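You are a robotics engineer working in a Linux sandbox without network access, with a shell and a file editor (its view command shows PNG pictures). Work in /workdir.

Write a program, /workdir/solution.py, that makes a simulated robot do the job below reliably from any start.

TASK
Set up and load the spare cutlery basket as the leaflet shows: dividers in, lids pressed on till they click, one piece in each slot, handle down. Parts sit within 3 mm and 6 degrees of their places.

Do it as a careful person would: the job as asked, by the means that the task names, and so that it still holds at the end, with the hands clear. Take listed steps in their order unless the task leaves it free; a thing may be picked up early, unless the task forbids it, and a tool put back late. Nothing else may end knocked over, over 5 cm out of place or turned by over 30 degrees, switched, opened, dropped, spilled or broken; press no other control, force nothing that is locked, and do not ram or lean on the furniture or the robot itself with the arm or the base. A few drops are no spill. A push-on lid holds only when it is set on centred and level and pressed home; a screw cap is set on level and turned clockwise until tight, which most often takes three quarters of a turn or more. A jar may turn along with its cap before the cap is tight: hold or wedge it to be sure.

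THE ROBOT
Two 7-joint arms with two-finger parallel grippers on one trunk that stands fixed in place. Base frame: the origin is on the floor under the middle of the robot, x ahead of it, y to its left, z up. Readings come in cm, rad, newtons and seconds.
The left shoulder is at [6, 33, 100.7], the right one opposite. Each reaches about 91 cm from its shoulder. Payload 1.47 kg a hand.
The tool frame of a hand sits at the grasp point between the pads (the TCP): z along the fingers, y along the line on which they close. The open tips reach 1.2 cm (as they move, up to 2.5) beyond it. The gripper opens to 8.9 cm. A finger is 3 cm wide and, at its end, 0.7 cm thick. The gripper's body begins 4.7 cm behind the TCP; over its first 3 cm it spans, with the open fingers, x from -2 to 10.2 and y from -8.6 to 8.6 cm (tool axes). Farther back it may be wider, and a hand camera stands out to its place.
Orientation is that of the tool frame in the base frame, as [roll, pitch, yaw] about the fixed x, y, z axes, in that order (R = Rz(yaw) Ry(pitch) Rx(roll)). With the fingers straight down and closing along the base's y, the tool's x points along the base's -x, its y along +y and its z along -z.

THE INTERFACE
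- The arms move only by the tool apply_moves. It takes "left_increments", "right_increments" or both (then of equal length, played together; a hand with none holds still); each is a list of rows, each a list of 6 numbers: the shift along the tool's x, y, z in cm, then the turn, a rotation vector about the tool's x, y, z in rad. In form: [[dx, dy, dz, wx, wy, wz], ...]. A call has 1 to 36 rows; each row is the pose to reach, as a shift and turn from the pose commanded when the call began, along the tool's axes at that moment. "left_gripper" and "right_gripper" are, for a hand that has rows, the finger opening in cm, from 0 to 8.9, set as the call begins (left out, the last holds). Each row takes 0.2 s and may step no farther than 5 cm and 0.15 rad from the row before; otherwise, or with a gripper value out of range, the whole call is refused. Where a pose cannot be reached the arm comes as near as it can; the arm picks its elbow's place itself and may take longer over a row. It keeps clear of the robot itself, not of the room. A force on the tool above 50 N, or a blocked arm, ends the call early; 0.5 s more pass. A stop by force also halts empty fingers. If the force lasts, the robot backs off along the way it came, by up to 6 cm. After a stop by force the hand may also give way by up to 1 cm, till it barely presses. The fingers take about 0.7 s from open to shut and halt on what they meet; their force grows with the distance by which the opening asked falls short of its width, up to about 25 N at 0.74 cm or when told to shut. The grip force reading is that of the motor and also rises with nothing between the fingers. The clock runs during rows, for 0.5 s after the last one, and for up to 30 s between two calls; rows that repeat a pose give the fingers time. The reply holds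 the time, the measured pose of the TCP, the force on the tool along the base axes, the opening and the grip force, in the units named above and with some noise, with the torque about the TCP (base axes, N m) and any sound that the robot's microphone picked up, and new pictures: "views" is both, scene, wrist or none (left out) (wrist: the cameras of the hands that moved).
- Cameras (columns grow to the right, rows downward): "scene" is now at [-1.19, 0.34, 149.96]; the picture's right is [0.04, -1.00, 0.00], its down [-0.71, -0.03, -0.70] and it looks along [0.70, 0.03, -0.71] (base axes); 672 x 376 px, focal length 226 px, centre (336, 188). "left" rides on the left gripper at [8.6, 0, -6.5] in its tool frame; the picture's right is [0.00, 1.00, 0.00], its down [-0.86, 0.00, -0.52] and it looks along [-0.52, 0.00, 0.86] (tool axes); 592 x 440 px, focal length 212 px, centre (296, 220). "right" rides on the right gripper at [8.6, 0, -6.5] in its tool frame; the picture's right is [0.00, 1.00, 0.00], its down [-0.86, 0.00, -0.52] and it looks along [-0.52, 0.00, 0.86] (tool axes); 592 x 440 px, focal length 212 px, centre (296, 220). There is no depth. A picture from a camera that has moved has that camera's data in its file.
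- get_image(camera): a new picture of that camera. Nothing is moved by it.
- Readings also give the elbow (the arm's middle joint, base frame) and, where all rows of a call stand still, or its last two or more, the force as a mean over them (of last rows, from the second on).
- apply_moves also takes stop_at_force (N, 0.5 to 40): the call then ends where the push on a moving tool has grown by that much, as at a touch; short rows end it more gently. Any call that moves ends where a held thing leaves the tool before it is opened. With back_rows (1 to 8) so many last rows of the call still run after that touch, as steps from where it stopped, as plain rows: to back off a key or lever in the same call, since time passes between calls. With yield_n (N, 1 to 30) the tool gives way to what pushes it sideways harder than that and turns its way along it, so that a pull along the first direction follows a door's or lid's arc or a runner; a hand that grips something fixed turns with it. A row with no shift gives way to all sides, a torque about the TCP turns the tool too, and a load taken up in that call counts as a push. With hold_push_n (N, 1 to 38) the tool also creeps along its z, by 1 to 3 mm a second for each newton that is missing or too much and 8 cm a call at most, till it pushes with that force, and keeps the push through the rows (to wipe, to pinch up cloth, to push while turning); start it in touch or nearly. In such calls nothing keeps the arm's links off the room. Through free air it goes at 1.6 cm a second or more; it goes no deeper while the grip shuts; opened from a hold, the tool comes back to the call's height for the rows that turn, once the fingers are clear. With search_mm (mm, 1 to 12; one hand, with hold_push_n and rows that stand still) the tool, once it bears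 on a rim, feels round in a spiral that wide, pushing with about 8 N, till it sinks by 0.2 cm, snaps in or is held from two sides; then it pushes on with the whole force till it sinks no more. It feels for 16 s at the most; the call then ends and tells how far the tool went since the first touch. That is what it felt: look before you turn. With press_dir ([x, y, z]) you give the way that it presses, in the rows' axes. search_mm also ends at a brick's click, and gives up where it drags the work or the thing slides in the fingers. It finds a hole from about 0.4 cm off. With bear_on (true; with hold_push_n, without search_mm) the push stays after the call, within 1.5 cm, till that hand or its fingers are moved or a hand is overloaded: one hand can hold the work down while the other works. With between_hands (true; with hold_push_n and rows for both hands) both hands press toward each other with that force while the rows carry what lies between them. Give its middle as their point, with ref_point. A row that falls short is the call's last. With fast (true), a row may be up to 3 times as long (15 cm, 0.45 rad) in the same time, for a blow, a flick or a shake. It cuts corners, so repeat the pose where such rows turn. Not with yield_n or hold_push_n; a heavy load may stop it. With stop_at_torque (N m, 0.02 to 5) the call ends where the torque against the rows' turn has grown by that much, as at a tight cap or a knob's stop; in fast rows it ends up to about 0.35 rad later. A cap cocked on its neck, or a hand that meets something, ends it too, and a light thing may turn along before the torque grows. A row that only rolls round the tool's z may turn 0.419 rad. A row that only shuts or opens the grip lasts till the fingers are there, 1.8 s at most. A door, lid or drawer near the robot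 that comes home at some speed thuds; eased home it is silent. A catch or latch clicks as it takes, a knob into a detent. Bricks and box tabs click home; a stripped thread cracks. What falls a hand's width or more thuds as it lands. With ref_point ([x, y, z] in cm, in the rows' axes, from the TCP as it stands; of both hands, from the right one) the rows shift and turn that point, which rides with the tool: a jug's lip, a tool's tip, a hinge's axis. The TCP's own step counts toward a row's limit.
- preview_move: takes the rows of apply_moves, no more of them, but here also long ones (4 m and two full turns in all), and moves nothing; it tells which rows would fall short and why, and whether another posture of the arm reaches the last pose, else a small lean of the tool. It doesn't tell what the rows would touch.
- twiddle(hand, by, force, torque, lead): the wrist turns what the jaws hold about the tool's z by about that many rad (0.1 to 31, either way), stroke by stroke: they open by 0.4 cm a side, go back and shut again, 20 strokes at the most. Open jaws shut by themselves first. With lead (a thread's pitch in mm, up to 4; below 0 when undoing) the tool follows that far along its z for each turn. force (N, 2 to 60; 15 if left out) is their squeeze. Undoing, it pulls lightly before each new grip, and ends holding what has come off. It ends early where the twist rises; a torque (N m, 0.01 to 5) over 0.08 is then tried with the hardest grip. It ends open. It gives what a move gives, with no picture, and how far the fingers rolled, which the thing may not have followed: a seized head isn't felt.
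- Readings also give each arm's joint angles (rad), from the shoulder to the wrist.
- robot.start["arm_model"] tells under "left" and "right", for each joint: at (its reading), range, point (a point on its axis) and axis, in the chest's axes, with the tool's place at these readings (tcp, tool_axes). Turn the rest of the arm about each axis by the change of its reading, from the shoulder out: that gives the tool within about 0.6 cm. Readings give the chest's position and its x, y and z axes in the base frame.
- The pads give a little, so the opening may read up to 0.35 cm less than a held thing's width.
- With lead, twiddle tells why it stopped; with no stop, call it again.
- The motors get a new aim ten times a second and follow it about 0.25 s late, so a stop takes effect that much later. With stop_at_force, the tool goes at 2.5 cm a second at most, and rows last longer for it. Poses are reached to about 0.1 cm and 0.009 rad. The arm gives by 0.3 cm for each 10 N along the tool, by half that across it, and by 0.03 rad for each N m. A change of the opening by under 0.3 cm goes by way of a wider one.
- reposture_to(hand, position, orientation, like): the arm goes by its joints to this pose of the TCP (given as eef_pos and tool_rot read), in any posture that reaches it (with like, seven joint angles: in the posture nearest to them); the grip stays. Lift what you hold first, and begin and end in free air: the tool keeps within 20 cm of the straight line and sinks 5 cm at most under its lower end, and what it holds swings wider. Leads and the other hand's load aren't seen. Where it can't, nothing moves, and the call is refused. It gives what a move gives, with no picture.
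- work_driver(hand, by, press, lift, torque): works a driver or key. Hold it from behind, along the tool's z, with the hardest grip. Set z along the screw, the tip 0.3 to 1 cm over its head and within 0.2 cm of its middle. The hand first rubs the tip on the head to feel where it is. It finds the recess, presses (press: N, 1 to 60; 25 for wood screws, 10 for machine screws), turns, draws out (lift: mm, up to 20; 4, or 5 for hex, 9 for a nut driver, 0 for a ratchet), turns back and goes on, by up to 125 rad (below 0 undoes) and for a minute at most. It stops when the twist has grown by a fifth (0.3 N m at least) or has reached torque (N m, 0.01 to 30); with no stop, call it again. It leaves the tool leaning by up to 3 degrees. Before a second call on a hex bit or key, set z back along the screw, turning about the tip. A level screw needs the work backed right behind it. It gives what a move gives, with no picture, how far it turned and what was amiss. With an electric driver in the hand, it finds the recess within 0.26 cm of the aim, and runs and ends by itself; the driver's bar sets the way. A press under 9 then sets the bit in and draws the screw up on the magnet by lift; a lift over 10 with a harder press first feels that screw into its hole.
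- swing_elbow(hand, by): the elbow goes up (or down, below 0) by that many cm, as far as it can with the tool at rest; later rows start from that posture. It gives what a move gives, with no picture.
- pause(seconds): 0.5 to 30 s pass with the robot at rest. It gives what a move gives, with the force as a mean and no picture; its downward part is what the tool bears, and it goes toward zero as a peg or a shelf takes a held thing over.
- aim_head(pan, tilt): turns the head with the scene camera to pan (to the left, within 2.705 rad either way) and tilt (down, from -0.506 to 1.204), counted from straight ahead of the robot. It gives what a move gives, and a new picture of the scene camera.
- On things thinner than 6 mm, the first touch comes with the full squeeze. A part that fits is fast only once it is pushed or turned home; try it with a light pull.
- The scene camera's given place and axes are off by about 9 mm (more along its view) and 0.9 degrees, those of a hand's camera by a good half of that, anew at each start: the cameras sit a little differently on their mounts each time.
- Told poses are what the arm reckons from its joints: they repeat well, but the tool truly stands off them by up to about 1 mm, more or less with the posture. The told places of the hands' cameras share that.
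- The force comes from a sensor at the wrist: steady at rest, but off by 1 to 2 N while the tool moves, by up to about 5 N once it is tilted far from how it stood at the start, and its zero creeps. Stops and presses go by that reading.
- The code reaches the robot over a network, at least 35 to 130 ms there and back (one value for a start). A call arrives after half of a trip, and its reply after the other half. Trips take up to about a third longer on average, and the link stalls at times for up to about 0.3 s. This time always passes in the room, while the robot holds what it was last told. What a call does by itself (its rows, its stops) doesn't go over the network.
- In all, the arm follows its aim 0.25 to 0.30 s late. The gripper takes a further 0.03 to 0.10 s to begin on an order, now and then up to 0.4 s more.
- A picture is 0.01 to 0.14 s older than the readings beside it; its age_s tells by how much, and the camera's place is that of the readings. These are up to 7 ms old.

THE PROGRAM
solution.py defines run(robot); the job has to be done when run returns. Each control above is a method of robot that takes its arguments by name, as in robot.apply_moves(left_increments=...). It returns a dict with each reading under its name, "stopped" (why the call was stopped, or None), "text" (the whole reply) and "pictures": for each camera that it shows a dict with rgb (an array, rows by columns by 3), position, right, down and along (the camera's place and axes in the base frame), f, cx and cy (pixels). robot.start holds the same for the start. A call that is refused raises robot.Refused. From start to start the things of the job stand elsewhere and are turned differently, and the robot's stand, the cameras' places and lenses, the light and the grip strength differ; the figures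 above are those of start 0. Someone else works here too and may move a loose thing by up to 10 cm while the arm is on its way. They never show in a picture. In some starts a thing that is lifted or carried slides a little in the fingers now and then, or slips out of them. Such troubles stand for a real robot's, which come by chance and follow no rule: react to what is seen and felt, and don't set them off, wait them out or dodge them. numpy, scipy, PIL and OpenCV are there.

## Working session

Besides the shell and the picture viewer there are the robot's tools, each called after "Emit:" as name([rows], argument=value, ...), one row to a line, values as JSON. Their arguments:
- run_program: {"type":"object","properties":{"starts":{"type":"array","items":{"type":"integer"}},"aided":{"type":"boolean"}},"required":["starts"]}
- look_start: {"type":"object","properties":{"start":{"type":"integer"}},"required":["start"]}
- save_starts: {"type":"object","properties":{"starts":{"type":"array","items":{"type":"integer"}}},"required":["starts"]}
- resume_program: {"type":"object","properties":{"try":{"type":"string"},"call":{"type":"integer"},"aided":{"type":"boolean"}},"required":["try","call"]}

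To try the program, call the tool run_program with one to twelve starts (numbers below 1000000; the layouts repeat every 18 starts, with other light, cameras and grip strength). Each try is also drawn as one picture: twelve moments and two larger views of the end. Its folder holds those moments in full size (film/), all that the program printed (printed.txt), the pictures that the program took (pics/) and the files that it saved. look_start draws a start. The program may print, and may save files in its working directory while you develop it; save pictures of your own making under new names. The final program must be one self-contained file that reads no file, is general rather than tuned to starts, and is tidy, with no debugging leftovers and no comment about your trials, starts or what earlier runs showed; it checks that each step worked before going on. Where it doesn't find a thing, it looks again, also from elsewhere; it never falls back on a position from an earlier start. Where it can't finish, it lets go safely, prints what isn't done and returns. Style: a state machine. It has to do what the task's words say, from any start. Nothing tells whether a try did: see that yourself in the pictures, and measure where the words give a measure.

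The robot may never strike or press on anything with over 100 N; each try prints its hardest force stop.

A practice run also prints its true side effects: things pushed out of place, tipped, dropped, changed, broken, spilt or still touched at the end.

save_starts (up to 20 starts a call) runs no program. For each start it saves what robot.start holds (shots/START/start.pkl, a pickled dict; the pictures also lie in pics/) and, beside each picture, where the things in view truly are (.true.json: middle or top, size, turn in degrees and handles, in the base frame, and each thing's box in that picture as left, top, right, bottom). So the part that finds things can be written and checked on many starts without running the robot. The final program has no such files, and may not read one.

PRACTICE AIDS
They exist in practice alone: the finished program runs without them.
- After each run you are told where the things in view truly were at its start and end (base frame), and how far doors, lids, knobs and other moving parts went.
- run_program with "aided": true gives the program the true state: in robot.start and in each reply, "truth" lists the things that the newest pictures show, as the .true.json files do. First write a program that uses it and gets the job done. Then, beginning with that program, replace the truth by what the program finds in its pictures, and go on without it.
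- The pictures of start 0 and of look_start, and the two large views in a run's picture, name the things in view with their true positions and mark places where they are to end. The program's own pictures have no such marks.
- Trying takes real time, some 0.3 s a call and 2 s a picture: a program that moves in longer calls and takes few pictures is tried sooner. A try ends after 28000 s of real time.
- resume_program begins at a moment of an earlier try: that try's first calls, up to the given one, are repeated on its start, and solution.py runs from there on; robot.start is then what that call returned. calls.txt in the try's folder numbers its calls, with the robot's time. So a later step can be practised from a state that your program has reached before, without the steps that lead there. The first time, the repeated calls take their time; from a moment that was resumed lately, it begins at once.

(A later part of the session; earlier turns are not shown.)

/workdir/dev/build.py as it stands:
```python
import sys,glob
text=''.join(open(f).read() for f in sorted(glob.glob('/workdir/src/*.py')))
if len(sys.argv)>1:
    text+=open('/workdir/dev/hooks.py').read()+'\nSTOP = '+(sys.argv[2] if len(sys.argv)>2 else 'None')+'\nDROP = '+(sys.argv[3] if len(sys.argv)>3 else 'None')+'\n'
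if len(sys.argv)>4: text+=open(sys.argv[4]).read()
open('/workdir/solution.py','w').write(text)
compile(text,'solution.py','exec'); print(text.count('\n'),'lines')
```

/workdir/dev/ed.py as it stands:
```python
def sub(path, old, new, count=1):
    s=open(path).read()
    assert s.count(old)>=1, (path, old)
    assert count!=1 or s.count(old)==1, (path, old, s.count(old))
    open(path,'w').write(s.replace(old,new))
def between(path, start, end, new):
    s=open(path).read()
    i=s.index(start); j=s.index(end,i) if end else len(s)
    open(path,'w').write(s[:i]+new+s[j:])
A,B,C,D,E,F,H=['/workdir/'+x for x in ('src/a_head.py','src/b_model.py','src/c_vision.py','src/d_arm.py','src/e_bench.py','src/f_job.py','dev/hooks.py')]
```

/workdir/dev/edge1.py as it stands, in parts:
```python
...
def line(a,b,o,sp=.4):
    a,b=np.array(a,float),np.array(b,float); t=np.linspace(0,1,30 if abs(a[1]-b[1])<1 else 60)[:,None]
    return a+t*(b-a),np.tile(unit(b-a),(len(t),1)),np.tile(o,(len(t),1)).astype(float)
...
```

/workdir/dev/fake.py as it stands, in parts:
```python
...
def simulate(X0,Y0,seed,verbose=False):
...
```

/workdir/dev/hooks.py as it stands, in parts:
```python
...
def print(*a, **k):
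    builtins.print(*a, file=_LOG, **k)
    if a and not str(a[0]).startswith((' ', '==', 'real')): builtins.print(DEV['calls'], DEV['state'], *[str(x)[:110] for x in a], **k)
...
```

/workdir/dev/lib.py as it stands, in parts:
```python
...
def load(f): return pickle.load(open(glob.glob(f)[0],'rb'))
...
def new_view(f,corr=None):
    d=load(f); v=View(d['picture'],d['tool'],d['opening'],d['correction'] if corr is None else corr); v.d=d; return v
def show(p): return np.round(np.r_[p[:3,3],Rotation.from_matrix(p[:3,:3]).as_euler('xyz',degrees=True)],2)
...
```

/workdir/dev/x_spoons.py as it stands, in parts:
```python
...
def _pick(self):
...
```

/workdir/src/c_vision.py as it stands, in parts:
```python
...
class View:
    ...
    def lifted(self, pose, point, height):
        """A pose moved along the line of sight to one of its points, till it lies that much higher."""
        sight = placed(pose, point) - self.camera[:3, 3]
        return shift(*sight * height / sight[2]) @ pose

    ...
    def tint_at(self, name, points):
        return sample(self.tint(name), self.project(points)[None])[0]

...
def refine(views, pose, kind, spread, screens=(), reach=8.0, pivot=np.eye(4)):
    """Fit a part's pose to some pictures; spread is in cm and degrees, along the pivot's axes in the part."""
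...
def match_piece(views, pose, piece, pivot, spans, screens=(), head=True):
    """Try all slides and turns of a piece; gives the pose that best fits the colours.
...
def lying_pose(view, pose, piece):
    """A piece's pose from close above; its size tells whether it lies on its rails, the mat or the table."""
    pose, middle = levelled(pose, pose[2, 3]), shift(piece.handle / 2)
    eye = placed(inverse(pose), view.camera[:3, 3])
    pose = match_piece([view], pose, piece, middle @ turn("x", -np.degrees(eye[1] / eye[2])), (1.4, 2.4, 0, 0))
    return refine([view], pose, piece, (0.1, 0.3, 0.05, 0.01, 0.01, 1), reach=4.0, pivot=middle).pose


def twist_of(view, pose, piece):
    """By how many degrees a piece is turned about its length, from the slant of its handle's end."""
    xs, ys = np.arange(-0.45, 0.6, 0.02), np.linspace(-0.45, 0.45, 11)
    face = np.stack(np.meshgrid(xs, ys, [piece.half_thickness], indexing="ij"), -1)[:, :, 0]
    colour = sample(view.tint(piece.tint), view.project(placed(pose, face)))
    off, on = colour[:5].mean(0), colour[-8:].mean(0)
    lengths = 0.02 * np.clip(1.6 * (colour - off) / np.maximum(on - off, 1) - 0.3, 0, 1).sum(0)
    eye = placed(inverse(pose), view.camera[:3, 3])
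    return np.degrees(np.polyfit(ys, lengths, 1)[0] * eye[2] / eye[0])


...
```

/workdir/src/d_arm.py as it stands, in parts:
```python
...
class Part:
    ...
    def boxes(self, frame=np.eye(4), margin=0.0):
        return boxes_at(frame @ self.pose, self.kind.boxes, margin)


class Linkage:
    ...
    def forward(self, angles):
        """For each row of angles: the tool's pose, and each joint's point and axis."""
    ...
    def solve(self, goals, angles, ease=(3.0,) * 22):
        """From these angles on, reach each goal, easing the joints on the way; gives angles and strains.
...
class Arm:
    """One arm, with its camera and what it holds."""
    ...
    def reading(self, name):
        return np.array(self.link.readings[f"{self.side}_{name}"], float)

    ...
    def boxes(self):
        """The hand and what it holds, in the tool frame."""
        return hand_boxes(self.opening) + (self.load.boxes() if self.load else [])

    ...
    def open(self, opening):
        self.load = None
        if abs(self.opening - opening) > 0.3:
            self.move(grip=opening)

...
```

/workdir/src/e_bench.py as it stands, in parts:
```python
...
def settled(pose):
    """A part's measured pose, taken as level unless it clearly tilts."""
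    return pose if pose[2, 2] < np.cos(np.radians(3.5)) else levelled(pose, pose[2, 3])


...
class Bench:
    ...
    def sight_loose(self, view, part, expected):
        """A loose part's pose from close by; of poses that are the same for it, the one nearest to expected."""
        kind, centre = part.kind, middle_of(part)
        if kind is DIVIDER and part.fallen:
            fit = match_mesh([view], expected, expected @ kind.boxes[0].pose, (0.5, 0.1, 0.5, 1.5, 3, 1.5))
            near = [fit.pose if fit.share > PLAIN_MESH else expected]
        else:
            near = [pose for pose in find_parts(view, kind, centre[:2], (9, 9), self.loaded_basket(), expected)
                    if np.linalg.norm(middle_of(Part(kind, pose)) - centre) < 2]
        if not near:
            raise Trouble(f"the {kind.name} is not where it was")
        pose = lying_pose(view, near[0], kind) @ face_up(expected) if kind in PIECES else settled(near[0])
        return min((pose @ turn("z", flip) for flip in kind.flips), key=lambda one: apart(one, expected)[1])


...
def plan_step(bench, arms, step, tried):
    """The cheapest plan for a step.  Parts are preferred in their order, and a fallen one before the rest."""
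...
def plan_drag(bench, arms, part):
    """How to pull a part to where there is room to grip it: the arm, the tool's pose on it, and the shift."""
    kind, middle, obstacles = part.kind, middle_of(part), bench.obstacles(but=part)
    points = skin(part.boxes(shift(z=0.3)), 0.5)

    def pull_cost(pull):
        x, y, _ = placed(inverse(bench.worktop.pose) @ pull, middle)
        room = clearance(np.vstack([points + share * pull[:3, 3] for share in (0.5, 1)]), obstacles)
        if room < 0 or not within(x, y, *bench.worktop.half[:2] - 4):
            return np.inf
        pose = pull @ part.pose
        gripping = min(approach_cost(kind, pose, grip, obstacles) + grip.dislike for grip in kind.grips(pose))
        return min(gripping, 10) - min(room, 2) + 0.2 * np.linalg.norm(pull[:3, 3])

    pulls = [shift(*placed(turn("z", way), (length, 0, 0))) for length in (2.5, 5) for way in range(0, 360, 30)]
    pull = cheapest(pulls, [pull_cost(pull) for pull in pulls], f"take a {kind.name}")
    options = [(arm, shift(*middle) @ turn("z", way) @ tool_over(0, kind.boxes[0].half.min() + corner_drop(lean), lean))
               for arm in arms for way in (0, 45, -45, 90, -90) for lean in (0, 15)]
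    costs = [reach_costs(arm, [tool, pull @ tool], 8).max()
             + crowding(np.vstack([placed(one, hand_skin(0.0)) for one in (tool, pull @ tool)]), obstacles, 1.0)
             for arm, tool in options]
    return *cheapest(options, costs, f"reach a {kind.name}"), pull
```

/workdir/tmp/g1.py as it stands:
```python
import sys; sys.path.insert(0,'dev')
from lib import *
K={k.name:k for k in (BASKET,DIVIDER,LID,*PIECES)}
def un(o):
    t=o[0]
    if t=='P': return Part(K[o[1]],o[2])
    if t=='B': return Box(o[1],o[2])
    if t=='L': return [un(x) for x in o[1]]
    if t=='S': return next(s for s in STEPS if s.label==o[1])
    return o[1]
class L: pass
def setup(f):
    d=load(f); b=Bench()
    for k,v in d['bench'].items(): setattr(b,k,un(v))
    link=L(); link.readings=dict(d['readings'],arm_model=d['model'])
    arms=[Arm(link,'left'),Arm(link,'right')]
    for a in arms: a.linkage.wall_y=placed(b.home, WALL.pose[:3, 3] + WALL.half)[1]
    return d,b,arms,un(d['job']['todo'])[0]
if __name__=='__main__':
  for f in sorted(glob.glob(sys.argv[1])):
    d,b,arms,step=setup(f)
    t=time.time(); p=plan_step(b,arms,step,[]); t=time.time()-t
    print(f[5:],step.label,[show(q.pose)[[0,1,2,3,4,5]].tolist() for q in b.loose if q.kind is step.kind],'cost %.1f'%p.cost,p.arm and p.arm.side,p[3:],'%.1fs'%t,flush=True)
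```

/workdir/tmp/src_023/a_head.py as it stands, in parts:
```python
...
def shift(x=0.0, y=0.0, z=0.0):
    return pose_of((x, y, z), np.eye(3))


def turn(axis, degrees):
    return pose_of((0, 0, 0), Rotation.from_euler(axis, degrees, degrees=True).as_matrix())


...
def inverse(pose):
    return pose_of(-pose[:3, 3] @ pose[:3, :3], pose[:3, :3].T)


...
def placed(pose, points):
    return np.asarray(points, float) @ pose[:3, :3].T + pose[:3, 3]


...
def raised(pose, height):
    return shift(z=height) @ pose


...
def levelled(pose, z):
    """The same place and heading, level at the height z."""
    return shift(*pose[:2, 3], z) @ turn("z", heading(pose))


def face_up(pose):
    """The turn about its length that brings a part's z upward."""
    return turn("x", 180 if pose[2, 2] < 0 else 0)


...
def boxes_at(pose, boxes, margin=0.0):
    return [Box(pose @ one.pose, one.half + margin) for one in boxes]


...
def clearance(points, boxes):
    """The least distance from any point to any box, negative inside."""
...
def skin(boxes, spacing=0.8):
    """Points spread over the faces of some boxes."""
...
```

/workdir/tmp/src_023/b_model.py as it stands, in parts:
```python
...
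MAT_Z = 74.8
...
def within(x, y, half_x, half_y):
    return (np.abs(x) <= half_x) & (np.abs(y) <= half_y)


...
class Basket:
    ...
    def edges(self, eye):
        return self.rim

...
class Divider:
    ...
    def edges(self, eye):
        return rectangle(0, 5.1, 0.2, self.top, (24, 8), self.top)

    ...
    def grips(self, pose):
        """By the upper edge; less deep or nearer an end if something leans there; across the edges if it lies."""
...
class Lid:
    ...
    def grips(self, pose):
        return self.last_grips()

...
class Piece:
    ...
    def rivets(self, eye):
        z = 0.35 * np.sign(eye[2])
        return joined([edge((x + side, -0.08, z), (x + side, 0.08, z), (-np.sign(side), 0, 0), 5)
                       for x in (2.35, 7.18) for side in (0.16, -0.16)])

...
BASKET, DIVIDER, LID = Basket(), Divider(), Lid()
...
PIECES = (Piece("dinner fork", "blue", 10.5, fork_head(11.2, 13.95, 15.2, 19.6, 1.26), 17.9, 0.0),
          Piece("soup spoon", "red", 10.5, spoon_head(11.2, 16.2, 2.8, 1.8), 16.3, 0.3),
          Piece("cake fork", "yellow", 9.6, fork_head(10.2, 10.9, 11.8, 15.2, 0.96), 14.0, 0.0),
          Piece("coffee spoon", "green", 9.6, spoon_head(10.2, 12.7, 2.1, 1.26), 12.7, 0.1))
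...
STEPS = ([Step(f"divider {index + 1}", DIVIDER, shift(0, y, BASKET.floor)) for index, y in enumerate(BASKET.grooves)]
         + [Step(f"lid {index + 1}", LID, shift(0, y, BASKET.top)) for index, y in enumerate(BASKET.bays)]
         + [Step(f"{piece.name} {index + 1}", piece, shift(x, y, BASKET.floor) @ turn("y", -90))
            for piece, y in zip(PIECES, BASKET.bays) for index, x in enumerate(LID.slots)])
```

```bash
cd /workdir; export OMP_NUM_THREADS=1; cat > tmp/e3.py <<'EOF'
import sys; sys.path.insert(0,'dev')
from ed import *
sub(C,'''def twist_of(view, pose, piece):''','''def propped(view, pose, piece, pitch):
    """The pose, head up by pitch degrees and one end on the mat, in which a handle shows on the same line."""
    middle = shift(piece.handle / 2)
    normal = np.cross(pose[:3, 0], view.camera[:3, 3] - (pose @ middle)[:3, 3])
    centred = levelled(pose @ middle, (pose @ middle)[2, 3])
    _, aside, up = normal @ centred[:3, :3]
    veer = np.degrees(np.arcsin(np.clip(-np.tan(np.radians(pitch)) * up / aside, -1, 1)))
    tilted = centred @ turn("z", veer) @ turn("y", -pitch) @ inverse(middle)
    lowest = placed(tilted, [(0, 0, 0), (piece.length, 0, 0)])[:, 2].min()
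    return view.lifted(tilted, middle[:3, 3], MAT_Z + piece.half_thickness - lowest)


def resting_pose(view, pose, piece, props):
    """A piece's pose from close above: level, unless it fits plainly better as leaning on one of these boxes."""
    def contrast(one):
        eye = placed(inverse(one), view.camera[:3, 3])
        return sum(np.mean(view.tint_at(piece.tint, placed(one, marks.points - 0.17 * marks.out))
                           - view.tint_at(piece.tint, placed(one, marks.points + 0.17 * marks.out)))
                   for marks in (piece.edges(eye), piece.rivets(eye)))

    middle, level, leaning = shift(piece.handle / 2), lying_pose(view, pose, piece), []
    for way, pitch in product((pose, pose @ shift(piece.handle) @ turn("z", 180)), (-56, -44, -32, 28, 38, 48, 58)):
        guess = propped(view, way, piece, pitch)
        if clearance(placed(guess, skin(piece.boxes)), props) < 0.8:
            guess = match_piece([view], guess, piece, middle, (1.2, 0.4, 6, 0), head=False)
            leaning.append(refine([view], guess, piece, (0.1, 0.3, 0.05, 0.01, 1, 1), reach=4.0, pivot=middle).pose)
    return max([level] + leaning, key=lambda one: contrast(one) * (1.25 if one is level else 1))


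def twist_of(view, pose, piece):''')
sub(E,'''        pose = lying_pose(view, near[0], kind) @ face_up(expected) if kind in PIECES else settled(near[0])
''','''        props = boxes_at(self.basket, BASKET.body)
        pose = resting_pose(view, near[0], kind, props) @ face_up(expected) if kind in PIECES else settled(near[0])
''')
sub(E,'''        if room < 0 or not within(''','''        if room < least_room or not within(''')
sub(E,'''    points = skin(part.boxes(shift(z=0.3)), 0.5)
''','''    points = skin(part.boxes(shift(z=0.3)), 0.5)
    least_room = min(clearance(points, obstacles) - 0.05, 0)
''')
sub(E,'''for way in (0, 45, -45, 90, -90) for lean in (0, 15)]''','''for way in (0, 45, -45, 90, -90) for lean in (0, 15, 30, 45)]''')
EOF
python3 tmp/e3.py; cat > tmp/h6.py <<'EOF'
import sys; sys.path.insert(0,'dev'); sys.path.insert(0,'tmp')
from g1 import *
import lib
def prior_state(f):
    n=int(os.path.basename(f)[1:5]); S=[s for s in sorted(glob.glob(os.path.dirname(f)+'/state_*_pick.pkl')) if int(os.path.basename(s)[6:10])<n]; return S[-1]
fs=sorted(sum([glob.glob(p) for p in sys.argv[1].split(',')],[]))
if len(sys.argv)>3: fs=fs[int(sys.argv[2])::int(sys.argv[3])]
n=0; T=0
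for f in fs:
    v=new_view(f)
    if not any(k.name in v.d['label'] for k in PIECES): continue
    d,b,arms,step=setup(prior_state(f)); P=d['job']['plan'][1]; part=un(P[2]); part=next(p for p in b.loose if np.array_equal(p.pose,part.pose))
    planned=settled(part.pose); t=time.time()
    try: pose=b.sight_loose(v,part,planned)
    except Trouble as e: print(f[5:],e); continue
    T+=time.time()-t; n+=1
    if abs(pose[2,2])<0.99 or len(sys.argv)<3:
        part.pose=pose; p=plan_step(b,arms,step,[])
        print(f[5:],show(planned),'->',show(pose),'cost %.1f'%p.cost,p.arm and p.arm.side,p[3:],p.arm and show(pose@step.kind.grips(pose)[p.grip].tool),flush=True)
        if abs(pose[2,2])<0.99: print('    again',show(b.sight_loose(v,part,pose)))
print(n,'views',T/n,'s each')
EOF
python3 tmp/h6.py 'runs/023_start88/v0283*,runs/023_start88/v03[0-5]?_pick*,runs/022_start208/v029?_pick*,runs/022_start208/v03[0-8]?_pick*'; python3 tmp/g1.py 'runs/022_start209/state_045*drag*';  python3 tmp/g1.py 'runs/022_start200/state_034*drag*'
```

```text
022_start208/v0291_pick_l.pkl [ 47.7  -16.85  76.2    0.     0.    -8.38] -> [ 47.48 -16.69  74.99  -0.82 -36.95  -3.11] cost 1.5 left (0, np.int64(44), np.False_) [  49.38  -16.77   79.11 -179.18   36.95  176.89]
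    again [ 47.54 -16.7   75.24  -1.05 -38.04  -3.37]
022_start208/v0317_pick_l.pkl [ 47.43 -16.8   76.2    0.     0.    -8.33] -> [ 47.48 -16.74  75.    -0.86 -36.98  -2.72] cost 1.5 left (0, np.int64(44), np.False_) [  49.38  -16.8    79.12 -179.14   36.98  177.28]
    again [ 47.51 -16.74  75.22  -0.96 -37.42  -2.82]
022_start208/v0323_pick_r.pkl [ 56.71 -17.11  77.79   0.     0.   178.18] -> [ 47.5  -16.98  75.22   0.57 -37.47  -2.85] cost 1.5 left (0, np.int64(44), np.False_) [ 49.37 -17.09  79.36 179.43  37.47 177.15]
    again [ 47.48 -16.98  75.17   0.95 -37.69  -2.77]
022_start208/v0328_pick_l.pkl [ 47.01 -16.89  78.2    0.     0.    -3.57] -> [ 47.38 -16.74  74.64   0.09 -35.63  -2.54] cost 1.5 right (0, np.int64(43), np.False_) [  48.44  -16.79   78.46 -179.88  -52.63   -2.59]
    again [ 47.63 -16.73  75.48  -0.35 -38.3   -3.38]
022_start208/v0333_pick_r.pkl [ 56.47 -17.03  77.23   0.     0.   178.5 ] -> [ 47.74 -16.98  75.48   0.29 -37.94  -2.81] cost 1.5 left (0, np.int64(44), np.False_) [ 49.57 -17.08  79.64 179.71  37.94 177.19]
    again [ 47.5  -16.98  75.16   1.18 -37.85  -2.74]
022_start208/v0338_pick_l.pkl [ 47.14 -16.98  75.03   0.     0.    -6.36] -> [ 47.55 -16.75  75.2   -0.73 -38.05  -2.72] cost 1.5 left (0, np.int64(44), np.False_) [  49.37  -16.81   79.36 -179.27   38.05  177.28]
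    again [ 47.58 -16.75  75.4   -1.14 -38.32  -2.94]
022_start208/v0363_pick_l.pkl [ 47.49 -16.84  76.2    0.     0.    -8.69] -> [ 48.02 -16.71  74.43  -0.67 -43.78  -3.22] cost 3.0 left (0, np.int64(44), np.False_) [  49.42  -16.77   78.75 -179.33   43.78  176.78]
    again [ 47.77 -16.75  75.97  -1.35 -40.01  -3.8 ]
022_start208/v0386_pick_l.pkl the dinner fork is not where it was
023_start88/v0283_pick_l.pkl [48.04 -5.59 76.2   0.    0.   -9.65] -> [ 48.18  -5.66  74.89   0.69 -37.26 -13.23] cost 2.6 left (0, np.int64(48), np.False_) [ 50.5   -6.24  79.79 179.1   52.26 166.48]
    again [ 48.37  -5.67  75.61   0.5  -39.9  -13.45]
023_start88/v0309_pick_l.pkl [47.99 -5.6  76.2   0.    0.   -9.47] -> [ 48.19  -5.65  74.9    0.72 -37.29 -13.26] cost 2.6 left (0, np.int64(48), np.False_) [ 50.51  -6.22  79.8  179.06  52.29 166.44]
    again [ 48.36  -5.66  75.52   0.22 -39.9  -13.48]
023_start88/v0334_pick_l.pkl [ 56.87  -7.59  76.2    0.     0.   166.89] -> [ 48.39  -5.66  75.46   0.81 -39.47 -13.38] cost 1.8 right (0, np.int64(44), np.False_) [ 50.05  -6.09  79.66 179.19  39.47 166.62]
    again [ 48.41  -5.66  75.5    0.12 -39.4  -13.53]
023_start88/v0337_pick_l.pkl the dinner fork is not where it was
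023_start88/v0358_pick_r.pkl [47.92 -5.58 76.2   0.    0.   -8.15] -> [ 48.06  -5.48  75.59  -1.19 -35.81 -14.62] cost 1.6 right (0, np.int64(44), np.False_) [  49.99   -5.94   79.67 -178.81   35.81  165.38]
    again [ 48.53  -5.6   74.87  -0.99 -42.12 -14.59]
11 views 0.5493301478299227 s each
022_start209/state_0452_drag.pkl soup spoon 3 [[50.15, -13.83, 75.37, -0.0, 0.0, -143.91]] cost 7.6 left (0, np.int64(15), np.False_) 4.2s
022_start200/state_0347_drag.pkl dinner fork 2 [[53.86, 5.88, 76.2, -0.0, -0.01, 177.05]] cost 6.8 right (0, np.int64(27), np.False_) 4.0s
```

```bash
cd /workdir; export OMP_NUM_THREADS=1; (python3 tmp/h6.py 'runs/023*/v*_pick*,runs/022*/v*_pick*' 0 2 > tmp/h1a.txt & python3 tmp/h6.py 'runs/023*/v*_pick*,runs/022*/v*_pick*' 1 2 > tmp/h1b.txt; wait); cat tmp/h1a.txt tmp/h1b.txt | grep -v again | cut -c1-200; python3 - <<'EOF'
import sys; sys.path.insert(0,'dev'); sys.path.insert(0,'tmp')
from g1 import *
for f in sorted(glob.glob('runs/022_start207/state_0*drag*')):
    d,b,arms,step=setup(f); part=[p for p in b.loose if p.kind is step.kind][0]; t=time.time()
    try: a,tool,pull=plan_drag(b,arms,part); print(f,a.side,show(tool),pull[:3,3],time.time()-t)
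    except Trouble as e: print(f,e)
EOF
```

```text
022_start208/v0317_pick_l.pkl [ 47.43 -16.8   76.2    0.     0.    -8.33] -> [ 47.48 -16.74  75.    -0.86 -36.98  -2.72] cost 1.5 left (0, np.int64(44), np.False_) [  49.38  -16.8    79.12 -179.14   3
022_start208/v0328_pick_l.pkl [ 47.01 -16.89  78.2    0.     0.    -3.57] -> [ 47.38 -16.74  74.64   0.09 -35.63  -2.54] cost 1.5 right (0, np.int64(43), np.False_) [  48.44  -16.79   78.46 -179.88  -
022_start208/v0338_pick_l.pkl [ 47.14 -16.98  75.03   0.     0.    -6.36] -> [ 47.55 -16.75  75.2   -0.73 -38.05  -2.72] cost 1.5 left (0, np.int64(44), np.False_) [  49.37  -16.81   79.36 -179.27   3
022_start208/v0386_pick_l.pkl the dinner fork is not where it was
023_start88/v0283_pick_l.pkl [48.04 -5.59 76.2   0.    0.   -9.65] -> [ 48.18  -5.66  74.89   0.69 -37.26 -13.23] cost 2.6 left (0, np.int64(48), np.False_) [ 50.5   -6.24  79.79 179.1   52.26 166.48]
023_start88/v0334_pick_l.pkl [ 56.87  -7.59  76.2    0.     0.   166.89] -> [ 48.39  -5.66  75.46   0.81 -39.47 -13.38] cost 1.8 right (0, np.int64(44), np.False_) [ 50.05  -6.09  79.66 179.19  39.47 
023_start88/v0358_pick_r.pkl [47.92 -5.58 76.2   0.    0.   -8.15] -> [ 48.06  -5.48  75.59  -1.19 -35.81 -14.62] cost 1.6 right (0, np.int64(44), np.False_) [  49.99   -5.94   79.67 -178.81   35.81  
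185 views 0.36368471867329366 s each
022_start208/v0291_pick_l.pkl [ 47.7  -16.85  76.2    0.     0.    -8.38] -> [ 47.48 -16.69  74.99  -0.82 -36.95  -3.11] cost 1.5 left (0, np.int64(44), np.False_) [  49.38  -16.77   79.11 -179.18   3
022_start208/v0323_pick_r.pkl [ 56.71 -17.11  77.79   0.     0.   178.18] -> [ 47.5  -16.98  75.22   0.57 -37.47  -2.85] cost 1.5 left (0, np.int64(44), np.False_) [ 49.37 -17.09  79.36 179.43  37.47 
022_start208/v0333_pick_r.pkl [ 56.47 -17.03  77.23   0.     0.   178.5 ] -> [ 47.74 -16.98  75.48   0.29 -37.94  -2.81] cost 1.5 left (0, np.int64(44), np.False_) [ 49.57 -17.08  79.64 179.71  37.94 
022_start208/v0363_pick_l.pkl [ 47.49 -16.84  76.2    0.     0.    -8.69] -> [ 48.02 -16.71  74.43  -0.67 -43.78  -3.22] cost 3.0 left (0, np.int64(44), np.False_) [  49.42  -16.77   78.75 -179.33   4
023_start88/v0309_pick_l.pkl [47.99 -5.6  76.2   0.    0.   -9.47] -> [ 48.19  -5.65  74.9    0.72 -37.29 -13.26] cost 2.6 left (0, np.int64(48), np.False_) [ 50.51  -6.22  79.8  179.06  52.29 166.44]
023_start88/v0337_pick_l.pkl the dinner fork is not where it was
187 views 0.33573691475200146 s each
runs/022_start207/state_0695_drag.pkl right [ 63.01  -8.44  79.52 180.   -30.    45.  ] [-4.33 -2.5   0.  ] 59.23674392700195
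runs/022_start207/state_0712_drag.pkl right [ 62.98  -8.43  79.52 180.   -30.    45.  ] [-4.33 -2.5   0.  ] 65.75789308547974
runs/022_start207/state_0726_drag.pkl right [ 63.31  -8.27  79.52 180.   -30.    45.  ] [-4.33 -2.5   0.  ] 55.3232741355896
runs/022_start207/state_0740_drag.pkl right [ 63.08  -8.41  79.52 180.   -30.    45.  ] [-2.5  -4.33  0.  ] 45.94429063796997
runs/022_start207/state_0755_drag.pkl right [ 63.01  -8.7   79.44 180.   -45.    45.  ] [-2.5  -4.33  0.  ] 27.37750220298767
runs/022_start207/state_0769_drag.pkl right [ 63.27  -8.28  79.52 180.   -30.    45.  ] [-4.33 -2.5   0.  ] 54.30515909194946
runs/022_start207/state_0783_drag.pkl right [ 63.07  -8.34  79.52 180.   -30.    45.  ] [-4.33 -2.5   0.  ] 58.78182625770569
runs/022_start207/state_0798_drag.pkl right [ 62.98  -8.42  79.52 180.   -30.    45.  ] [-4.33 -2.5   0.  ] 52.71632957458496
```

```bash
cd /workdir; cat tmp/fk3.py; cat dev/fake.py
```

```text
import sys; sys.path.insert(0,'dev')
import fake, lib
from lib import *
G=lib.__dict__
G['STEPS']=[s for s in STEPS if s.label in ('divider 1','lid 2', 'lid 3', 'soup spoon 1', 'cake fork 1')]
fake.simulate(53,-0.5,1)
"""Kinematic stand-in: no physics, no vision.  python3 dev/fake.py X0 Y0 seed [v]"""
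from lib import *
import lib, traceback
G=lib.__dict__
REAL=bool(os.environ.get('REAL')); REALS={n:G[n] for n in 'refine match_mesh match_piece shows_back stands_out twist_of lying_pose find_parts'.split()}
class FakeRobot:
    class Refused(Exception): pass
    def __init__(s,verbose):
        s.start=load('/workdir/shots/6/start.pkl'); s.r={k:v for k,v in s.start.items() if k!='pictures'}; s.L=linkages(); s.v=verbose; s.t=0; s.n=0; s.width=0; s.worst=0
    def setp(s,h,p,q):
        s.r[h+'_eef_pos']=p[:3,3].tolist(); s.r[h+'_tool_rot']=Rotation.from_matrix(p[:3,:3]).as_euler('xyz').tolist(); s.r[h+'_joint angles']=list(q)
    def reply(s,stopped=None,text=''): s.n+=1; return dict(s.r,text=text,stopped=stopped)
    def apply_moves(s,**a):
        for h in ('left','right'):
            if h+'_increments' in a:
                p0=tool_of(s.r,h); q=np.array([s.r[h+'_joint angles']]); rows=a[h+'_increments']; text=''
                p=p0@nudge(np.array(rows[-1])); q,st=s.L[h].solve(np.array([p]),q,ease=(0.3,)*6)
                if np.isinf(st[0]): text='out of reach'
                else: s.worst=max(s.worst,st[0])
                s.setp(h,p,q[0]); s.t+=.2*len(rows)+.7
                if h+'_gripper' in a:
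                    g=a[h+'_gripper']; s.r[h+'_gripper_width']=g if g>0 else s.width
                if s.v: print('   ',h[0],'move',show(p),np.round(q[0],1),np.round(st,1))
        return s.reply(text=text+' heard: snap')
    def reposture_to(s,hand,position,orientation,like):
        s.t+=1+np.abs(np.array(like)-s.r[hand+'_joint angles']).max()*1.6
        p=pose_of(position,Rotation.from_euler('xyz',orientation).as_matrix()); s.setp(hand,p,like)
        if s.v: print('   ',hand[0],'swing',show(p),np.round(like,1))
        return s.reply()
def scene(X0,Y0,seed):
    rng=np.random.default_rng(seed); parts=[Part(DIVIDER,shift(X0,Y0+d,MAT_Z)) for d in (5.2,0,-5.2)]
    for k,ys in zip(PIECES,((41.5,37.1,32.7),(27.9,22.8,17.7),(-18.3,-22.7,-27.1),(-31.6,-36,-40.4))): parts+=[Part(k,shift(X0+5.5,Y0+y,76.2)) for y in ys]
    for y in (39,18,-16,-37):
        for _ in range(500):
            if abs(y)>30 and rng.random()<.3: p=shift(X0+rng.uniform(0,10),Y0+np.sign(y)*rng.uniform(49,54),MAT_Z-.8)@turn('z',rng.uniform(0,180))
            else: p=shift(X0+rng.uniform(-4.5,0),Y0+y+rng.uniform(-4,5),MAT_Z)@turn('z',rng.uniform(0,180))
            if clearance(skin(boxes_at(p,LID.boxes)),[b for o in parts for b in o.boxes()+boxes_at(o.pose,o.kind.holder)])>1.0: break
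        parts.append(Part(LID,p))
    return shift(X0+16.2,Y0-1.95,MAT_Z),parts
class FakeView:
    camera=turn('x',180)
    def tint_at(s,n,p): return np.full(len(p),50.)
def simulate(X0,Y0,seed,verbose=False):
    R=FakeRobot(verbose); job=Job(R); B,parts=scene(X0,Y0,seed)
    Arm.look=lambda s: FakeView()
    if REAL:
        d=load('/workdir/runs/021_start74/v*hand_over_l.pkl'); mount=inverse(d['tool'])@new_view('/workdir/runs/021_start74/v*hand_over_l.pkl').told
        def look(s):
            c=s.pose@mount; return View(dict(d['picture'],position=c[:3,3],right=c[:3,0],down=c[:3,1],along=c[:3,2]),s.pose,s.opening,np.eye(4))
        Arm.look=look
    G['guess_baskets']=lambda v,c: [B]
    G['calibrate']=lambda v,b: (np.eye(4),Fit(b,1))
    G['refine']=lambda views,pose,*a,**k: Fit(pose,1)
    G['match_mesh']=lambda v,p,*a: Fit(p,1)
    G['match_piece']=lambda v,pose,*a,**k: pose
    backs=set()
    def sb(v,p,k):
        new=k.bulge>0 and k.name not in backs; backs.add(k.name); return new
    G['shows_back']=sb; G['stands_out']=lambda *a: True; G['twist_of']=lambda *a: 0.0; G['lying_pose']=lambda v,p,k: levelled(p,p[2,3])
    def fp(view,kind,centre,size,*a,**k):
        src=job.bench.loose if job.bench.front is not None else parts
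        return [p.pose for p in src if p.kind is kind and (np.abs(middle_of(p)[:2]-centre)<size).all()]
    G['find_parts']=fp
    if REAL:
        depth=[0]
        for n in REALS:
            def both(*a,n=n,fake=G[n],**k):
                if depth[0]: return REALS[n](*a,**k)
                depth[0]+=1
                try: REALS[n](*a,**k)
                finally: depth[0]-=1
                return fake(*a,**k)
            G[n]=both
    close=Arm.__dict__.get('_close') or Arm.close; Arm._close=close
    def cl(s,l,w): R.width=w.width; close(s,l,w); R.width=0
    Arm.close=cl
    state=State.FIND_BASKET; log=[]; t=time.process_time()
    while state is not State.DONE:
        try:
            if verbose: print(state.name,job.todo[0].label if job.todo else '')
            was=state; state=getattr(job,state.name.lower())()
            if was is State.CHOOSE and state is State.PICK: log.append(job.plan.arm.side[0]+str(job.plan.grip)+('R' if job.plan.relay else '')+'(%.1f)'%job.plan.cost)
            if len(log)>40: raise Trouble('loop')
        except Trouble as e:
            log.append(f'!! {job.todo[0].label if job.todo else ""} {state.name}: {e}')
            if verbose: traceback.print_exc()
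            break
    print((X0,Y0,seed),'t %.0f calls %d cpu %.0f worst %.1f'%(R.t,R.n,time.process_time()-t,R.worst),*log,flush=True); return job
if __name__=='__main__':
    if len(sys.argv)>3: simulate(float(sys.argv[1]),float(sys.argv[2]),int(sys.argv[3]),len(sys.argv)>4)
    else:
        from multiprocessing import Pool
        seed=int(sys.argv[1]) if len(sys.argv)>1 else 0
        def one(a): simulate(*a)
        with Pool(2) as P: P.map(one,[(x,y,seed*100+i) for i,(x,y) in enumerate(((63,-5.5),(63,4.5),(58,-.5),(53,-.5),(53,-5.5),(48,4.5),(48,-10.5),(48,-15.5),(48,-.5),(48,-5.5),(43,-5.5),(43,-.5)))],1)
```

```bash
cd /workdir; export OMP_NUM_THREADS=1; cat > tmp/r1.py <<'EOF'
import sys; sys.path.insert(0,'dev')
import fake, lib
from lib import *
G=lib.__dict__
G['STEPS']=[s for s in STEPS if not (s.kind in PIECES and s.label.endswith('2'))]
_route=Arm.route
OUT=[]
def route(self,goal,obstacles,counts):
    r=_route(self,goal,obstacles,counts)
    if self.load:
        before,swings,after=r
        q=self.reading('joint angles'); start=before[-1] if before else self.pose
        q=self.linkage.solve(np.array([start]),np.array([q]),ease=(0.003,)*6)[0][0]
        tools=[self.pose]+list(before)
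        for pose,a in swings:
            tools+=list(self.linkage.forward(np.linspace(q,a,12))[0]); q=a
        tools+=list(after)
        k=self.load.kind; c=(k.length*0.5,0,0) if k in PIECES else (0,0,1)
        m=np.array([placed(t@self.load.pose,c) for t in tools])
        OUT.append((k.name[0]+k.name.split()[-1][0],self.side[0],'T' if self.grip.last else 'G',len(swings),round(before[-1][2,3]-self.pose[2,3]) if before else 0,round(m[:,2].max()-MAT_Z),round(m[:,0].min()-(X[0]-9))))
    return r
Arm.route=route
X=[0]
def one(a):
    X[0]=a[0]; OUT.clear(); fake.simulate(*a)
    print('   ',' '.join(f"{n}{s}{g}:n{c} r{r} h{h} x{x};" for n,s,g,c,r,h,x in OUT),flush=True)
from multiprocessing import Pool
with Pool(2) as P: P.map(one,[(x,y,i) for i,(x,y) in enumerate(((63,-5.5),(63,4.5),(58,-.5),(53,-.5),(53,-5.5),(48,4.5),(48,-10.5),(48,-15.5),(48,-.5),(48,-5.5),(43,-5.5),(43,-.5)))],1)
EOF
time python3 tmp/r1.py > tmp/r1a.txt; cut -c1-900 tmp/r1a.txt | sed 's/worst.*//'
```

```text
multiprocessing.pool.RemoteTraceback: 
"""
Traceback (most recent call last):
  File "/workdir/tmp/r1.py", line 25, in one
    X[0]=a[0]; OUT.clear(); fake.simulate(*a)
                            ~~~~~~~~~~~~~^^^^
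  File "/workdir/dev/fake.py", line 81, in simulate
    was=state; state=getattr(job,state.name.lower())()
                     ~~~~~~~~~~~~~~~~~~~~~~~~~~~~~~~^^
  File "/workdir/src/f_job.py", line 238, in pick
    part.pose = self.bench.sight_loose(arm.look(), part, planned)
                ~~~~~~~~~~~~~~~~~~~~~~^^^^^^^^^^^^^^^^^^^^^^^^^^^
  File "/workdir/src/e_bench.py", line 104, in sight_loose
    pose = resting_pose(view, near[0], kind, props) @ face_up(expected) if kind in PIECES else settled(near[0])
           ~~~~~~~~~~~~^^^^^^^^^^^^^^^^^^^^^^^^^^^^
  File "/workdir/src/c_vision.py", line 233, in resting_pose
    guess = propped(view, way, piece, pitch)
  File "/workdir/src/c_vision.py", line 220, in propped
    return view.lifted(tilted, middle[:3, 3], MAT_Z + piece.half_thickness - lowest)
           ^^^^^^^^^^^
AttributeError: 'FakeView' object has no attribute 'lifted'
"""

The above exception was the direct cause of the following exception:

Traceback (most recent call last):
  File "/workdir/tmp/r1.py", line 28, in <module>
    with Pool(2) as P: P.map(one,[(x,y,i) for i,(x,y) in enumerate(((63,-5.5),(63,4.5),(58,-.5),(53,-.5),(53,-5.5),(48,4.5),(48,-10.5),(48,-15.5),(48,-.5),(48,-5.5),(43,-5.5),(43,-.5)))],1)
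                       ~~~~~^^^^^^^^^^^^^^^^^^^^^^^^^^^^^^^^^^^^^^^^^^^^^^^^^^^^^^^^^^^^^^^^^^^^^^^^^^^^^^^^^^^^^^^^^^^^^^^^^^^^^^^^^^^^^^^^^^^^^^^^^^^^^^^^^^^^^^^^^^^^^^^^^^^^^^^^^^^^^^^^^
AttributeError: 'FakeView' object has no attribute 'lifted'

real	1m39.446s
user	3m12.150s
sys	0m0.169s
```

```bash
cd /workdir; export OMP_NUM_THREADS=1; python3 - <<'EOF'
import sys; sys.path.insert(0,'dev')
from ed import *
f='dev/fake.py'
sub(f,"twist_of lying_pose find_parts","twist_of resting_pose find_parts")
sub(f,"G['lying_pose']=lambda v,p,k: levelled(p,p[2,3])","G['resting_pose']=lambda v,p,k,b: levelled(p,p[2,3])")
sub(f,"    def tint_at(s,n,p): return np.full(len(p),50.)","    def tint_at(s,n,p): return np.full(len(p),50.)\n    def lifted(s,p,a,h): return raised(p,h)")
EOF
time python3 tmp/r1.py > tmp/r1a.txt; cut -c1-900 tmp/r1a.txt | sed 's/worst.*//'
```

```text
The basket is set up and loaded.
(63, -5.5, 0) t 1026 calls 455 cpu 79 
    ddrT:n1 r5 h13 x9; ddrT:n1 r5 h13 x9; ddrT:n1 r5 h13 x9; lllT:n1 r0 h12 x6; lllT:n1 r10 h22 x8; llrT:n1 r5 h13 x5; llrT:n1 r0 h17 x7; dflG:n1 r10 h17 x6; dfrT:n1 r10 h32 x8; dflG:n1 r10 h17 x6; dfrT:n1 r10 h32 x7; sslG:n1 r22 h29 x4; ssrT:n1 r10 h27 x8; ssrG:n1 r10 h32 x8; sslG:n1 r0 h20 x8; ssrT:n3 r5 h27 x8; sslG:n1 r22 h29 x9; ssrT:n1 r10 h32 x8; cfrG:n1 r22 h29 x9; cflG:n1 r10 h16 x3; cfrT:n1 r10 h25 x8; cfrG:n1 r10 h17 x6; cflT:n1 r10 h25 x6; csrG:n1 r22 h29 x9; cslG:n1 r10 h16 x3; csrT:n1 r5 h24 x8; csrG:n1 r5 h24 x8; cslG:n1 r0 h19 x8; csrT:n3 r0 h24 x9; csrG:n1 r22 h29 x9; cslG:n1 r10 h16 x3; csrT:n1 r5 h24 x8;
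The basket is set up and loaded.
(63, 4.5, 1) t 1048 calls 460 cpu 80 
    ddlT:n1 r5 h13 x9; ddlT:n1 r5 h13 x9; ddrT:n1 r5 h13 x9; lllT:n1 r0 h17 x6; lllT:n1 r10 h18 x7; llrT:n1 r5 h13 x7; llrT:n1 r0 h17 x7; dflG:n1 r10 h17 x6; dfrG:n1 r0 h7 x3; dflT:n1 r10 h32 x5; dflG:n1 r22 h29 x4; dfrG:n1 r0 h7 x3; dflT:n1 r10 h32 x4; sslG:n1 r22 h29 x4; ssrG:n1 r0 h7 x4; sslT:n1 r10 h32 x5; sslG:n1 r10 h32 x5; ssrG:n1 r0 h20 x8; sslT:n3 r0 h27 x8; sslG:n1 r22 h29 x4; ssrT:n1 r10 h27 x8; cfrG:n1 r16 h23 x4; cflT:n1 r10 h30 x6; cfrG:n1 r10 h17 x6; cflT:n1 r10 h30 x5; csrG:n1 r0 h12 x9; cslG:n1 r0 h7 x9; csrT:n1 r5 h29 x8; csrG:n1 r10 h29 x8; cslG:n1 r0 h19 x8; csrT:n3 r0 h26 x7; csrG:n1 r16 h23 x4; cslT:n1 r10 h29 x6;
The basket is set up and loaded.
(53, -0.5, 3) t 965 calls 428 cpu 69 
    ddlT:n1 r5 h13 x9; ddrT:n1 r5 h13 x9; ddrT:n1 r5 h13 x9; lllT:n1 r10 h17 x5; llrT:n1 r10 h17 x5; lllT:n1 r5 h12 x5; llrT:n1 r5 h17 x7; dflG:n1 r10 h17 x6; dfrT:n1 r10 h32 x5; dflG:n1 r16 h23 x4; dfrT:n1 r10 h32 x5; sslG:n1 r22 h29 x4; ssrT:n1 r10 h27 x6; ssrG:n1 r10 h32 x6; ssrG:n3 r10 h30 x9; sslT:n3 r0 h22 x9; sslG:n1 r22 h29 x4; ssrT:n1 r10 h27 x6; cfrG:n1 r16 h23 x4; cflT:n1 r5 h30 x3; cfrG:n1 r16 h23 x4; cflT:n1 r5 h30 x3; csrG:n1 r16 h23 x4; cslT:n1 r10 h24 x5; cslG:n1 r10 h29 x4; cslG:n3 r10 h24 x3; csrT:n3 r0 h24 x8; csrG:n1 r16 h23 x4; cslT:n1 r10 h24 x4;
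The basket is set up and loaded.
(58, -0.5, 2) t 989 calls 435 cpu 72 
    ddlT:n1 r5 h13 x9; ddrT:n1 r5 h13 x9; ddrT:n1 r5 h13 x9; lllT:n1 r5 h12 x12; llrT:n1 r10 h17 x5; lllT:n1 r5 h17 x7; llrT:n1 r0 h12 x6; dflG:n1 r10 h17 x6; dfrT:n1 r10 h27 x7; dflG:n1 r16 h23 x4; dfrT:n1 r10 h32 x6; sslG:n1 r22 h29 x4; ssrT:n1 r10 h27 x6; ssrG:n1 r5 h27 x6; ssrG:n1 r16 h30 x-1; sslT:n3 r0 h22 x7; sslG:n1 r22 h29 x4; ssrT:n1 r10 h27 x6; cfrG:n1 r16 h23 x4; cflT:n1 r10 h30 x5; cfrG:n1 r16 h23 x4; cflT:n1 r10 h30 x4; csrG:n1 r22 h29 x9; cslG:n1 r10 h16 x3; csrT:n1 r10 h24 x7; csrG:n1 r5 h24 x7; cslG:n1 r16 h29 x-1; csrT:n3 r0 h24 x8; csrG:n1 r16 h23 x4; cslT:n1 r10 h29 x6;
The basket is set up and loaded.
(53, -5.5, 4) t 946 calls 418 cpu 67 
    ddrT:n1 r5 h13 x9; ddrT:n1 r5 h13 x9; ddrT:n1 r5 h13 x9; lllT:n1 r0 h12 x7; llrT:n1 r10 h17 x7; lllT:n1 r10 h17 x9; llrT:n1 r0 h12 x5; dflG:n1 r10 h18 x6; dfrT:n1 r10 h32 x6; dflG:n1 r16 h23 x4; dfrT:n1 r10 h32 x6; sslG:n1 r22 h29 x4; ssrT:n1 r10 h27 x6; ssrG:n1 r10 h32 x6; sslG:n1 r10 h25 x3; ssrT:n3 r0 h27 x9; sslG:n1 r22 h29 x4; ssrT:n1 r10 h27 x6; cfrG:n1 r16 h23 x4; cflT:n1 r10 h25 x4; cfrG:n1 r16 h23 x4; cflT:n1 r5 h30 x3; csrG:n1 r16 h23 x4; cslT:n1 r10 h24 x6; cslG:n1 r10 h29 x5; cslG:n3 r10 h24 x3; csrT:n3 r0 h20 x8; csrG:n1 r16 h23 x4; cslT:n1 r10 h24 x5;
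The basket is set up and loaded.
(48, 4.5, 5) t 955 calls 427 cpu 67 
    ddlT:n1 r5 h13 x9; ddlT:n1 r5 h13 x9; ddrT:n1 r5 h13 x9; lllT:n1 r10 h17 x7; llrT:n1 r10 h17 x5; lllT:n1 r5 h12 x6; lllT:n1 r0 h17 x8; dflG:n1 r10 h17 x6; dfrT:n1 r10 h32 x4; dflG:n1 r16 h23 x4; dfrT:n1 r10 h32 x4; sslG:n1 r22 h29 x4; ssrT:n1 r10 h27 x4; ssrG:n1 r10 h32 x4; ssrG:n1 r22 h38 x-1; sslT:n3 r0 h27 x9; sslG:n1 r22 h29 x4; ssrT:n1 r10 h27 x4; cflG:n1 r10 h17 x9; cfrT:n1 r10 h25 x5; cfrG:n1 r16 h23 x4; cflT:n1 r10 h25 x2; csrG:n1 r16 h23 x4; cslT:n1 r10 h24 x3; cslG:n1 r10 h29 x3; cslG:n3 r10 h19 x8; csrT:n3 r0 h25 x8; csrG:n1 r16 h23 x4; cslT:n1 r10 h24 x3;
The basket is set up and loaded.
(48, -10.5, 6) t 966 calls 438 cpu 73 
    ddrT:n1 r5 h13 x9; ddrT:n1 r5 h13 x9; ddrT:n1 r5 h13 x9; llrT:n1 r0 h17 x6; llrT:n1 r5 h17 x6; lllT:n1 r5 h12 x5; llrT:n1 r0 h12 x17; dflG:n1 r10 h17 x6; dfrT:n1 r10 h32 x6; dflG:n1 r16 h23 x4; dfrT:n1 r10 h32 x6; sslG:n1 r22 h29 x4; ssrT:n1 r10 h27 x6; ssrG:n1 r10 h32 x6; sslG:n1 r10 h25 x3; ssrT:n3 r0 h27 x9; sslG:n1 r22 h29 x4; ssrT:n1 r10 h27 x6; cfrG:n1 r16 h23 x4; cflT:n1 r10 h25 x3; cfrG:n1 r16 h23 x4; cflT:n1 r10 h25 x2; csrG:n1 r22 h29 x9; cslG:n1 r10 h16 x3; csrT:n1 r10 h24 x6; csrG:n1 r5 h24 x6; cslG:n1 r10 h24 x3; csrT:n1 r0 h24 x8; csrG:n1 r5 h17 x9; cslT:n1 r10 h24 x3;
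The basket is set up and loaded.
(48, -15.5, 7) t 1028 calls 460 cpu 83 
    ddrT:n1 r5 h13 x9; ddrT:n1 r5 h13 x9; ddrT:n1 r5 h13 x9; llrT:n1 r0 h17 x7; llrT:n1 r10 h17 x6; llrT:n3 r10 h17 x5; llrT:n1 r0 h12 x14; dflG:n1 r10 h18 x6; dfrT:n1 r10 h32 x7; dflG:n1 r16 h24 x4; dfrT:n1 r10 h32 x7; sslG:n1 r22 h29 x4; ssrT:n1 r10 h27 x7; ssrG:n1 r10 h32 x7; sslG:n1 r10 h30 x9; ssrT:n3 r0 h27 x9; sslG:n1 r22 h29 x9; ssrT:n1 r10 h27 x7; cfrG:n1 r16 h23 x9; cflT:n1 r10 h30 x7; cfrG:n1 r10 h17 x9; cflT:n1 r10 h25 x3; csrG:n1 r22 h29 x9; cslG:n1 r10 h16 x3; csrT:n1 r5 h24 x5; csrG:n1 r10 h29 x6; cslG:n1 r5 h19 x3; csrT:n1 r0 h24 x9; csrG:n1 r22 h29 x9; cslG:n1 r10 h16 x3; csrT:n1 r5 h24 x5;
The basket is set up and loaded.
(48, -0.5, 8) t 935 calls 423 cpu 70 
    ddlT:n1 r5 h13 x9; ddrT:n1 r5 h13 x9; ddrT:n1 r5 h13 x9; llrT:n1 r0 h17 x6; llrT:n1 r5 h17 x5; lllT:n1 r5 h12 x6; lllT:n1 r0 h12 x6; dflG:n1 r10 h17 x6; dfrT:n1 r10 h32 x5; dflG:n1 r16 h23 x4; dfrT:n1 r10 h32 x5; sslG:n1 r22 h29 x4; ssrT:n1 r10 h27 x5; ssrG:n1 r10 h32 x5; ssrG:n3 r10 h30 x9; sslT:n3 r0 h27 x8; sslG:n1 r22 h29 x4; ssrT:n1 r10 h27 x5; cflG:n1 r10 h17 x9; cfrT:n1 r10 h25 x6; cfrG:n1 r16 h23 x4; cflT:n1 r10 h25 x2; csrG:n1 r16 h23 x4; cslT:n1 r10 h24 x4; cslG:n1 r10 h29 x2; cslG:n3 r10 h19 x8; csrT:n3 r0 h24 x8; csrG:n1 r16 h23 x4; cslT:n1 r10 h24 x4;
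The basket is set up and loaded.
(48, -5.5, 9) t 945 calls 419 cpu 68 
    ddrT:n1 r5 h13 x9; ddrT:n1 r5 h13 x9; ddrT:n1 r5 h13 x9; lllT:n1 r0 h17 x6; llrT:n1 r10 h17 x9; lllT:n1 r5 h12 x7; llrT:n1 r0 h17 x6; dflG:n1 r10 h18 x6; dfrT:n1 r10 h32 x6; dflG:n1 r16 h23 x4; dfrT:n1 r10 h32 x6; sslG:n1 r22 h29 x4; ssrT:n1 r10 h27 x6; ssrG:n1 r10 h32 x6; sslG:n1 r10 h30 x9; ssrT:n3 r0 h27 x9; sslG:n1 r22 h29 x4; ssrT:n1 r10 h27 x6; cfrG:n1 r16 h23 x4; cflT:n1 r10 h25 x2; cfrG:n1 r16 h23 x4; cflT:n1 r10 h25 x2; csrG:n1 r16 h23 x4; cslT:n1 r10 h24 x4; cslG:n1 r10 h29 x3; cslG:n1 r22 h37 x-1; csrT:n3 r0 h24 x8; csrG:n1 r16 h23 x4; cslT:n1 r10 h24 x4;
The basket is set up and loaded.
(43, -5.5, 10) t 942 calls 418 cpu 69 
    ddrT:n1 r5 h13 x9; ddrT:n1 r5 h13 x9; ddrT:n1 r5 h13 x9; llrT:n1 r0 h12 x5; llrT:n1 r10 h17 x7; lllT:n1 r5 h17 x8; llrT:n1 r0 h17 x5; dflG:n1 r10 h17 x6; dfrT:n1 r10 h32 x5; dflG:n1 r16 h23 x4; dfrT:n1 r10 h32 x5; sslG:n1 r22 h29 x4; ssrT:n1 r10 h27 x5; ssrG:n1 r10 h32 x5; ssrG:n1 r16 h25 x6; sslT:n3 r0 h27 x6; sslG:n1 r22 h29 x4; ssrT:n1 r10 h27 x5; cflG:n1 r10 h17 x9; cfrT:n1 r10 h25 x5; cfrG:n1 r16 h23 x4; cflT:n1 r10 h25 x1; csrG:n1 r16 h23 x4; cslT:n1 r10 h24 x3; cslG:n1 r5 h24 x2; cslG:n1 r22 h37 x-1; csrT:n3 r0 h25 x8; csrG:n1 r16 h23 x4; cslT:n1 r10 h24 x3;
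The basket is set up and loaded.
(43, -0.5, 11) t 937 calls 418 cpu 70 
    ddlT:n1 r5 h13 x9; ddrT:n1 r5 h13 x9; ddrT:n1 r5 h13 x9; lllT:n1 r10 h18 x8; llrT:n1 r5 h17 x5; lllT:n1 r5 h12 x6; llrT:n1 r0 h12 x10; dflG:n1 r10 h18 x6; dfrT:n1 r10 h32 x4; dflG:n1 r16 h23 x4; dfrT:n1 r10 h32 x4; sslG:n1 r22 h29 x4; ssrT:n1 r10 h27 x5; ssrG:n1 r10 h32 x5; ssrG:n1 r16 h30 x-1; sslT:n3 r5 h25 x8; sslG:n1 r22 h29 x4; ssrT:n1 r10 h27 x5; cflG:n1 r10 h17 x9; cfrT:n1 r10 h25 x6; cfrG:n1 r16 h23 x4; cflT:n1 r10 h25 x1; csrG:n1 r16 h23 x4; cslT:n1 r10 h24 x3; cslG:n1 r10 h29 x3; cslG:n1 r5 h24 x6; csrT:n3 r0 h24 x7; csrG:n1 r16 h23 x4; cslT:n1 r10 h24 x3;
real	7m23.566s
user	14m27.899s
sys	0m0.837s
```

```bash
cd /workdir; export OMP_NUM_THREADS=1; REAL=1 python3 tmp/fk3.py && python3 dev/build.py dev None None && awk 'length>120' src/*.py; rm -rf tmp/src_024; cp -r src tmp/src_024; cat > tmp/r2.py <<'EOF'
import sys; sys.path.insert(0,'dev')
import fake, lib
from lib import *
G=lib.__dict__
G['STEPS']=[s for s in STEPS if not (s.kind in PIECES and s.label.endswith('2'))]
_route=Arm.route
OUT=[]
def route(self,goal,obstacles,counts):
    if self.load:
        OUT.append(dict(side=self.side,readings={k:v for k,v in self.link.readings.items() if k!='pictures'},goal=goal,obstacles=[tuple(b) for b in obstacles],kind=self.load.kind.name,load=self.load.pose.copy(),last=self.grip.last,wall=self.linkage.wall_y,layout=X[0],state=sys._getframe(3).f_code.co_name))
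    return _route(self,goal,obstacles,counts)
Arm.route=route
X=[0]
def one(a):
    X[0]=a; OUT.clear(); fake.simulate(*a); pickle.dump(OUT,open(f'tmp/routes_{a[2]:02d}.pkl','wb'))
for i,(x,y) in enumerate(((63,-5.5),(63,4.5),(58,-.5),(53,-.5),(53,-5.5),(48,4.5),(48,-10.5),(48,-15.5),(48,-.5),(48,-5.5),(43,-5.5),(43,-.5))): one((x,y,i))
EOF
nohup nice python3 tmp/r2.py > tmp/r2.txt 2>&1 &
```

```text
The basket is set up and loaded.
(53, -0.5, 1) t 400 calls 164 cpu 35 worst 0.3 l0(3.0) l0(3.1) r0(3.1) l5(5.9) l0(0.4) r0(3.7)
2284 lines
```

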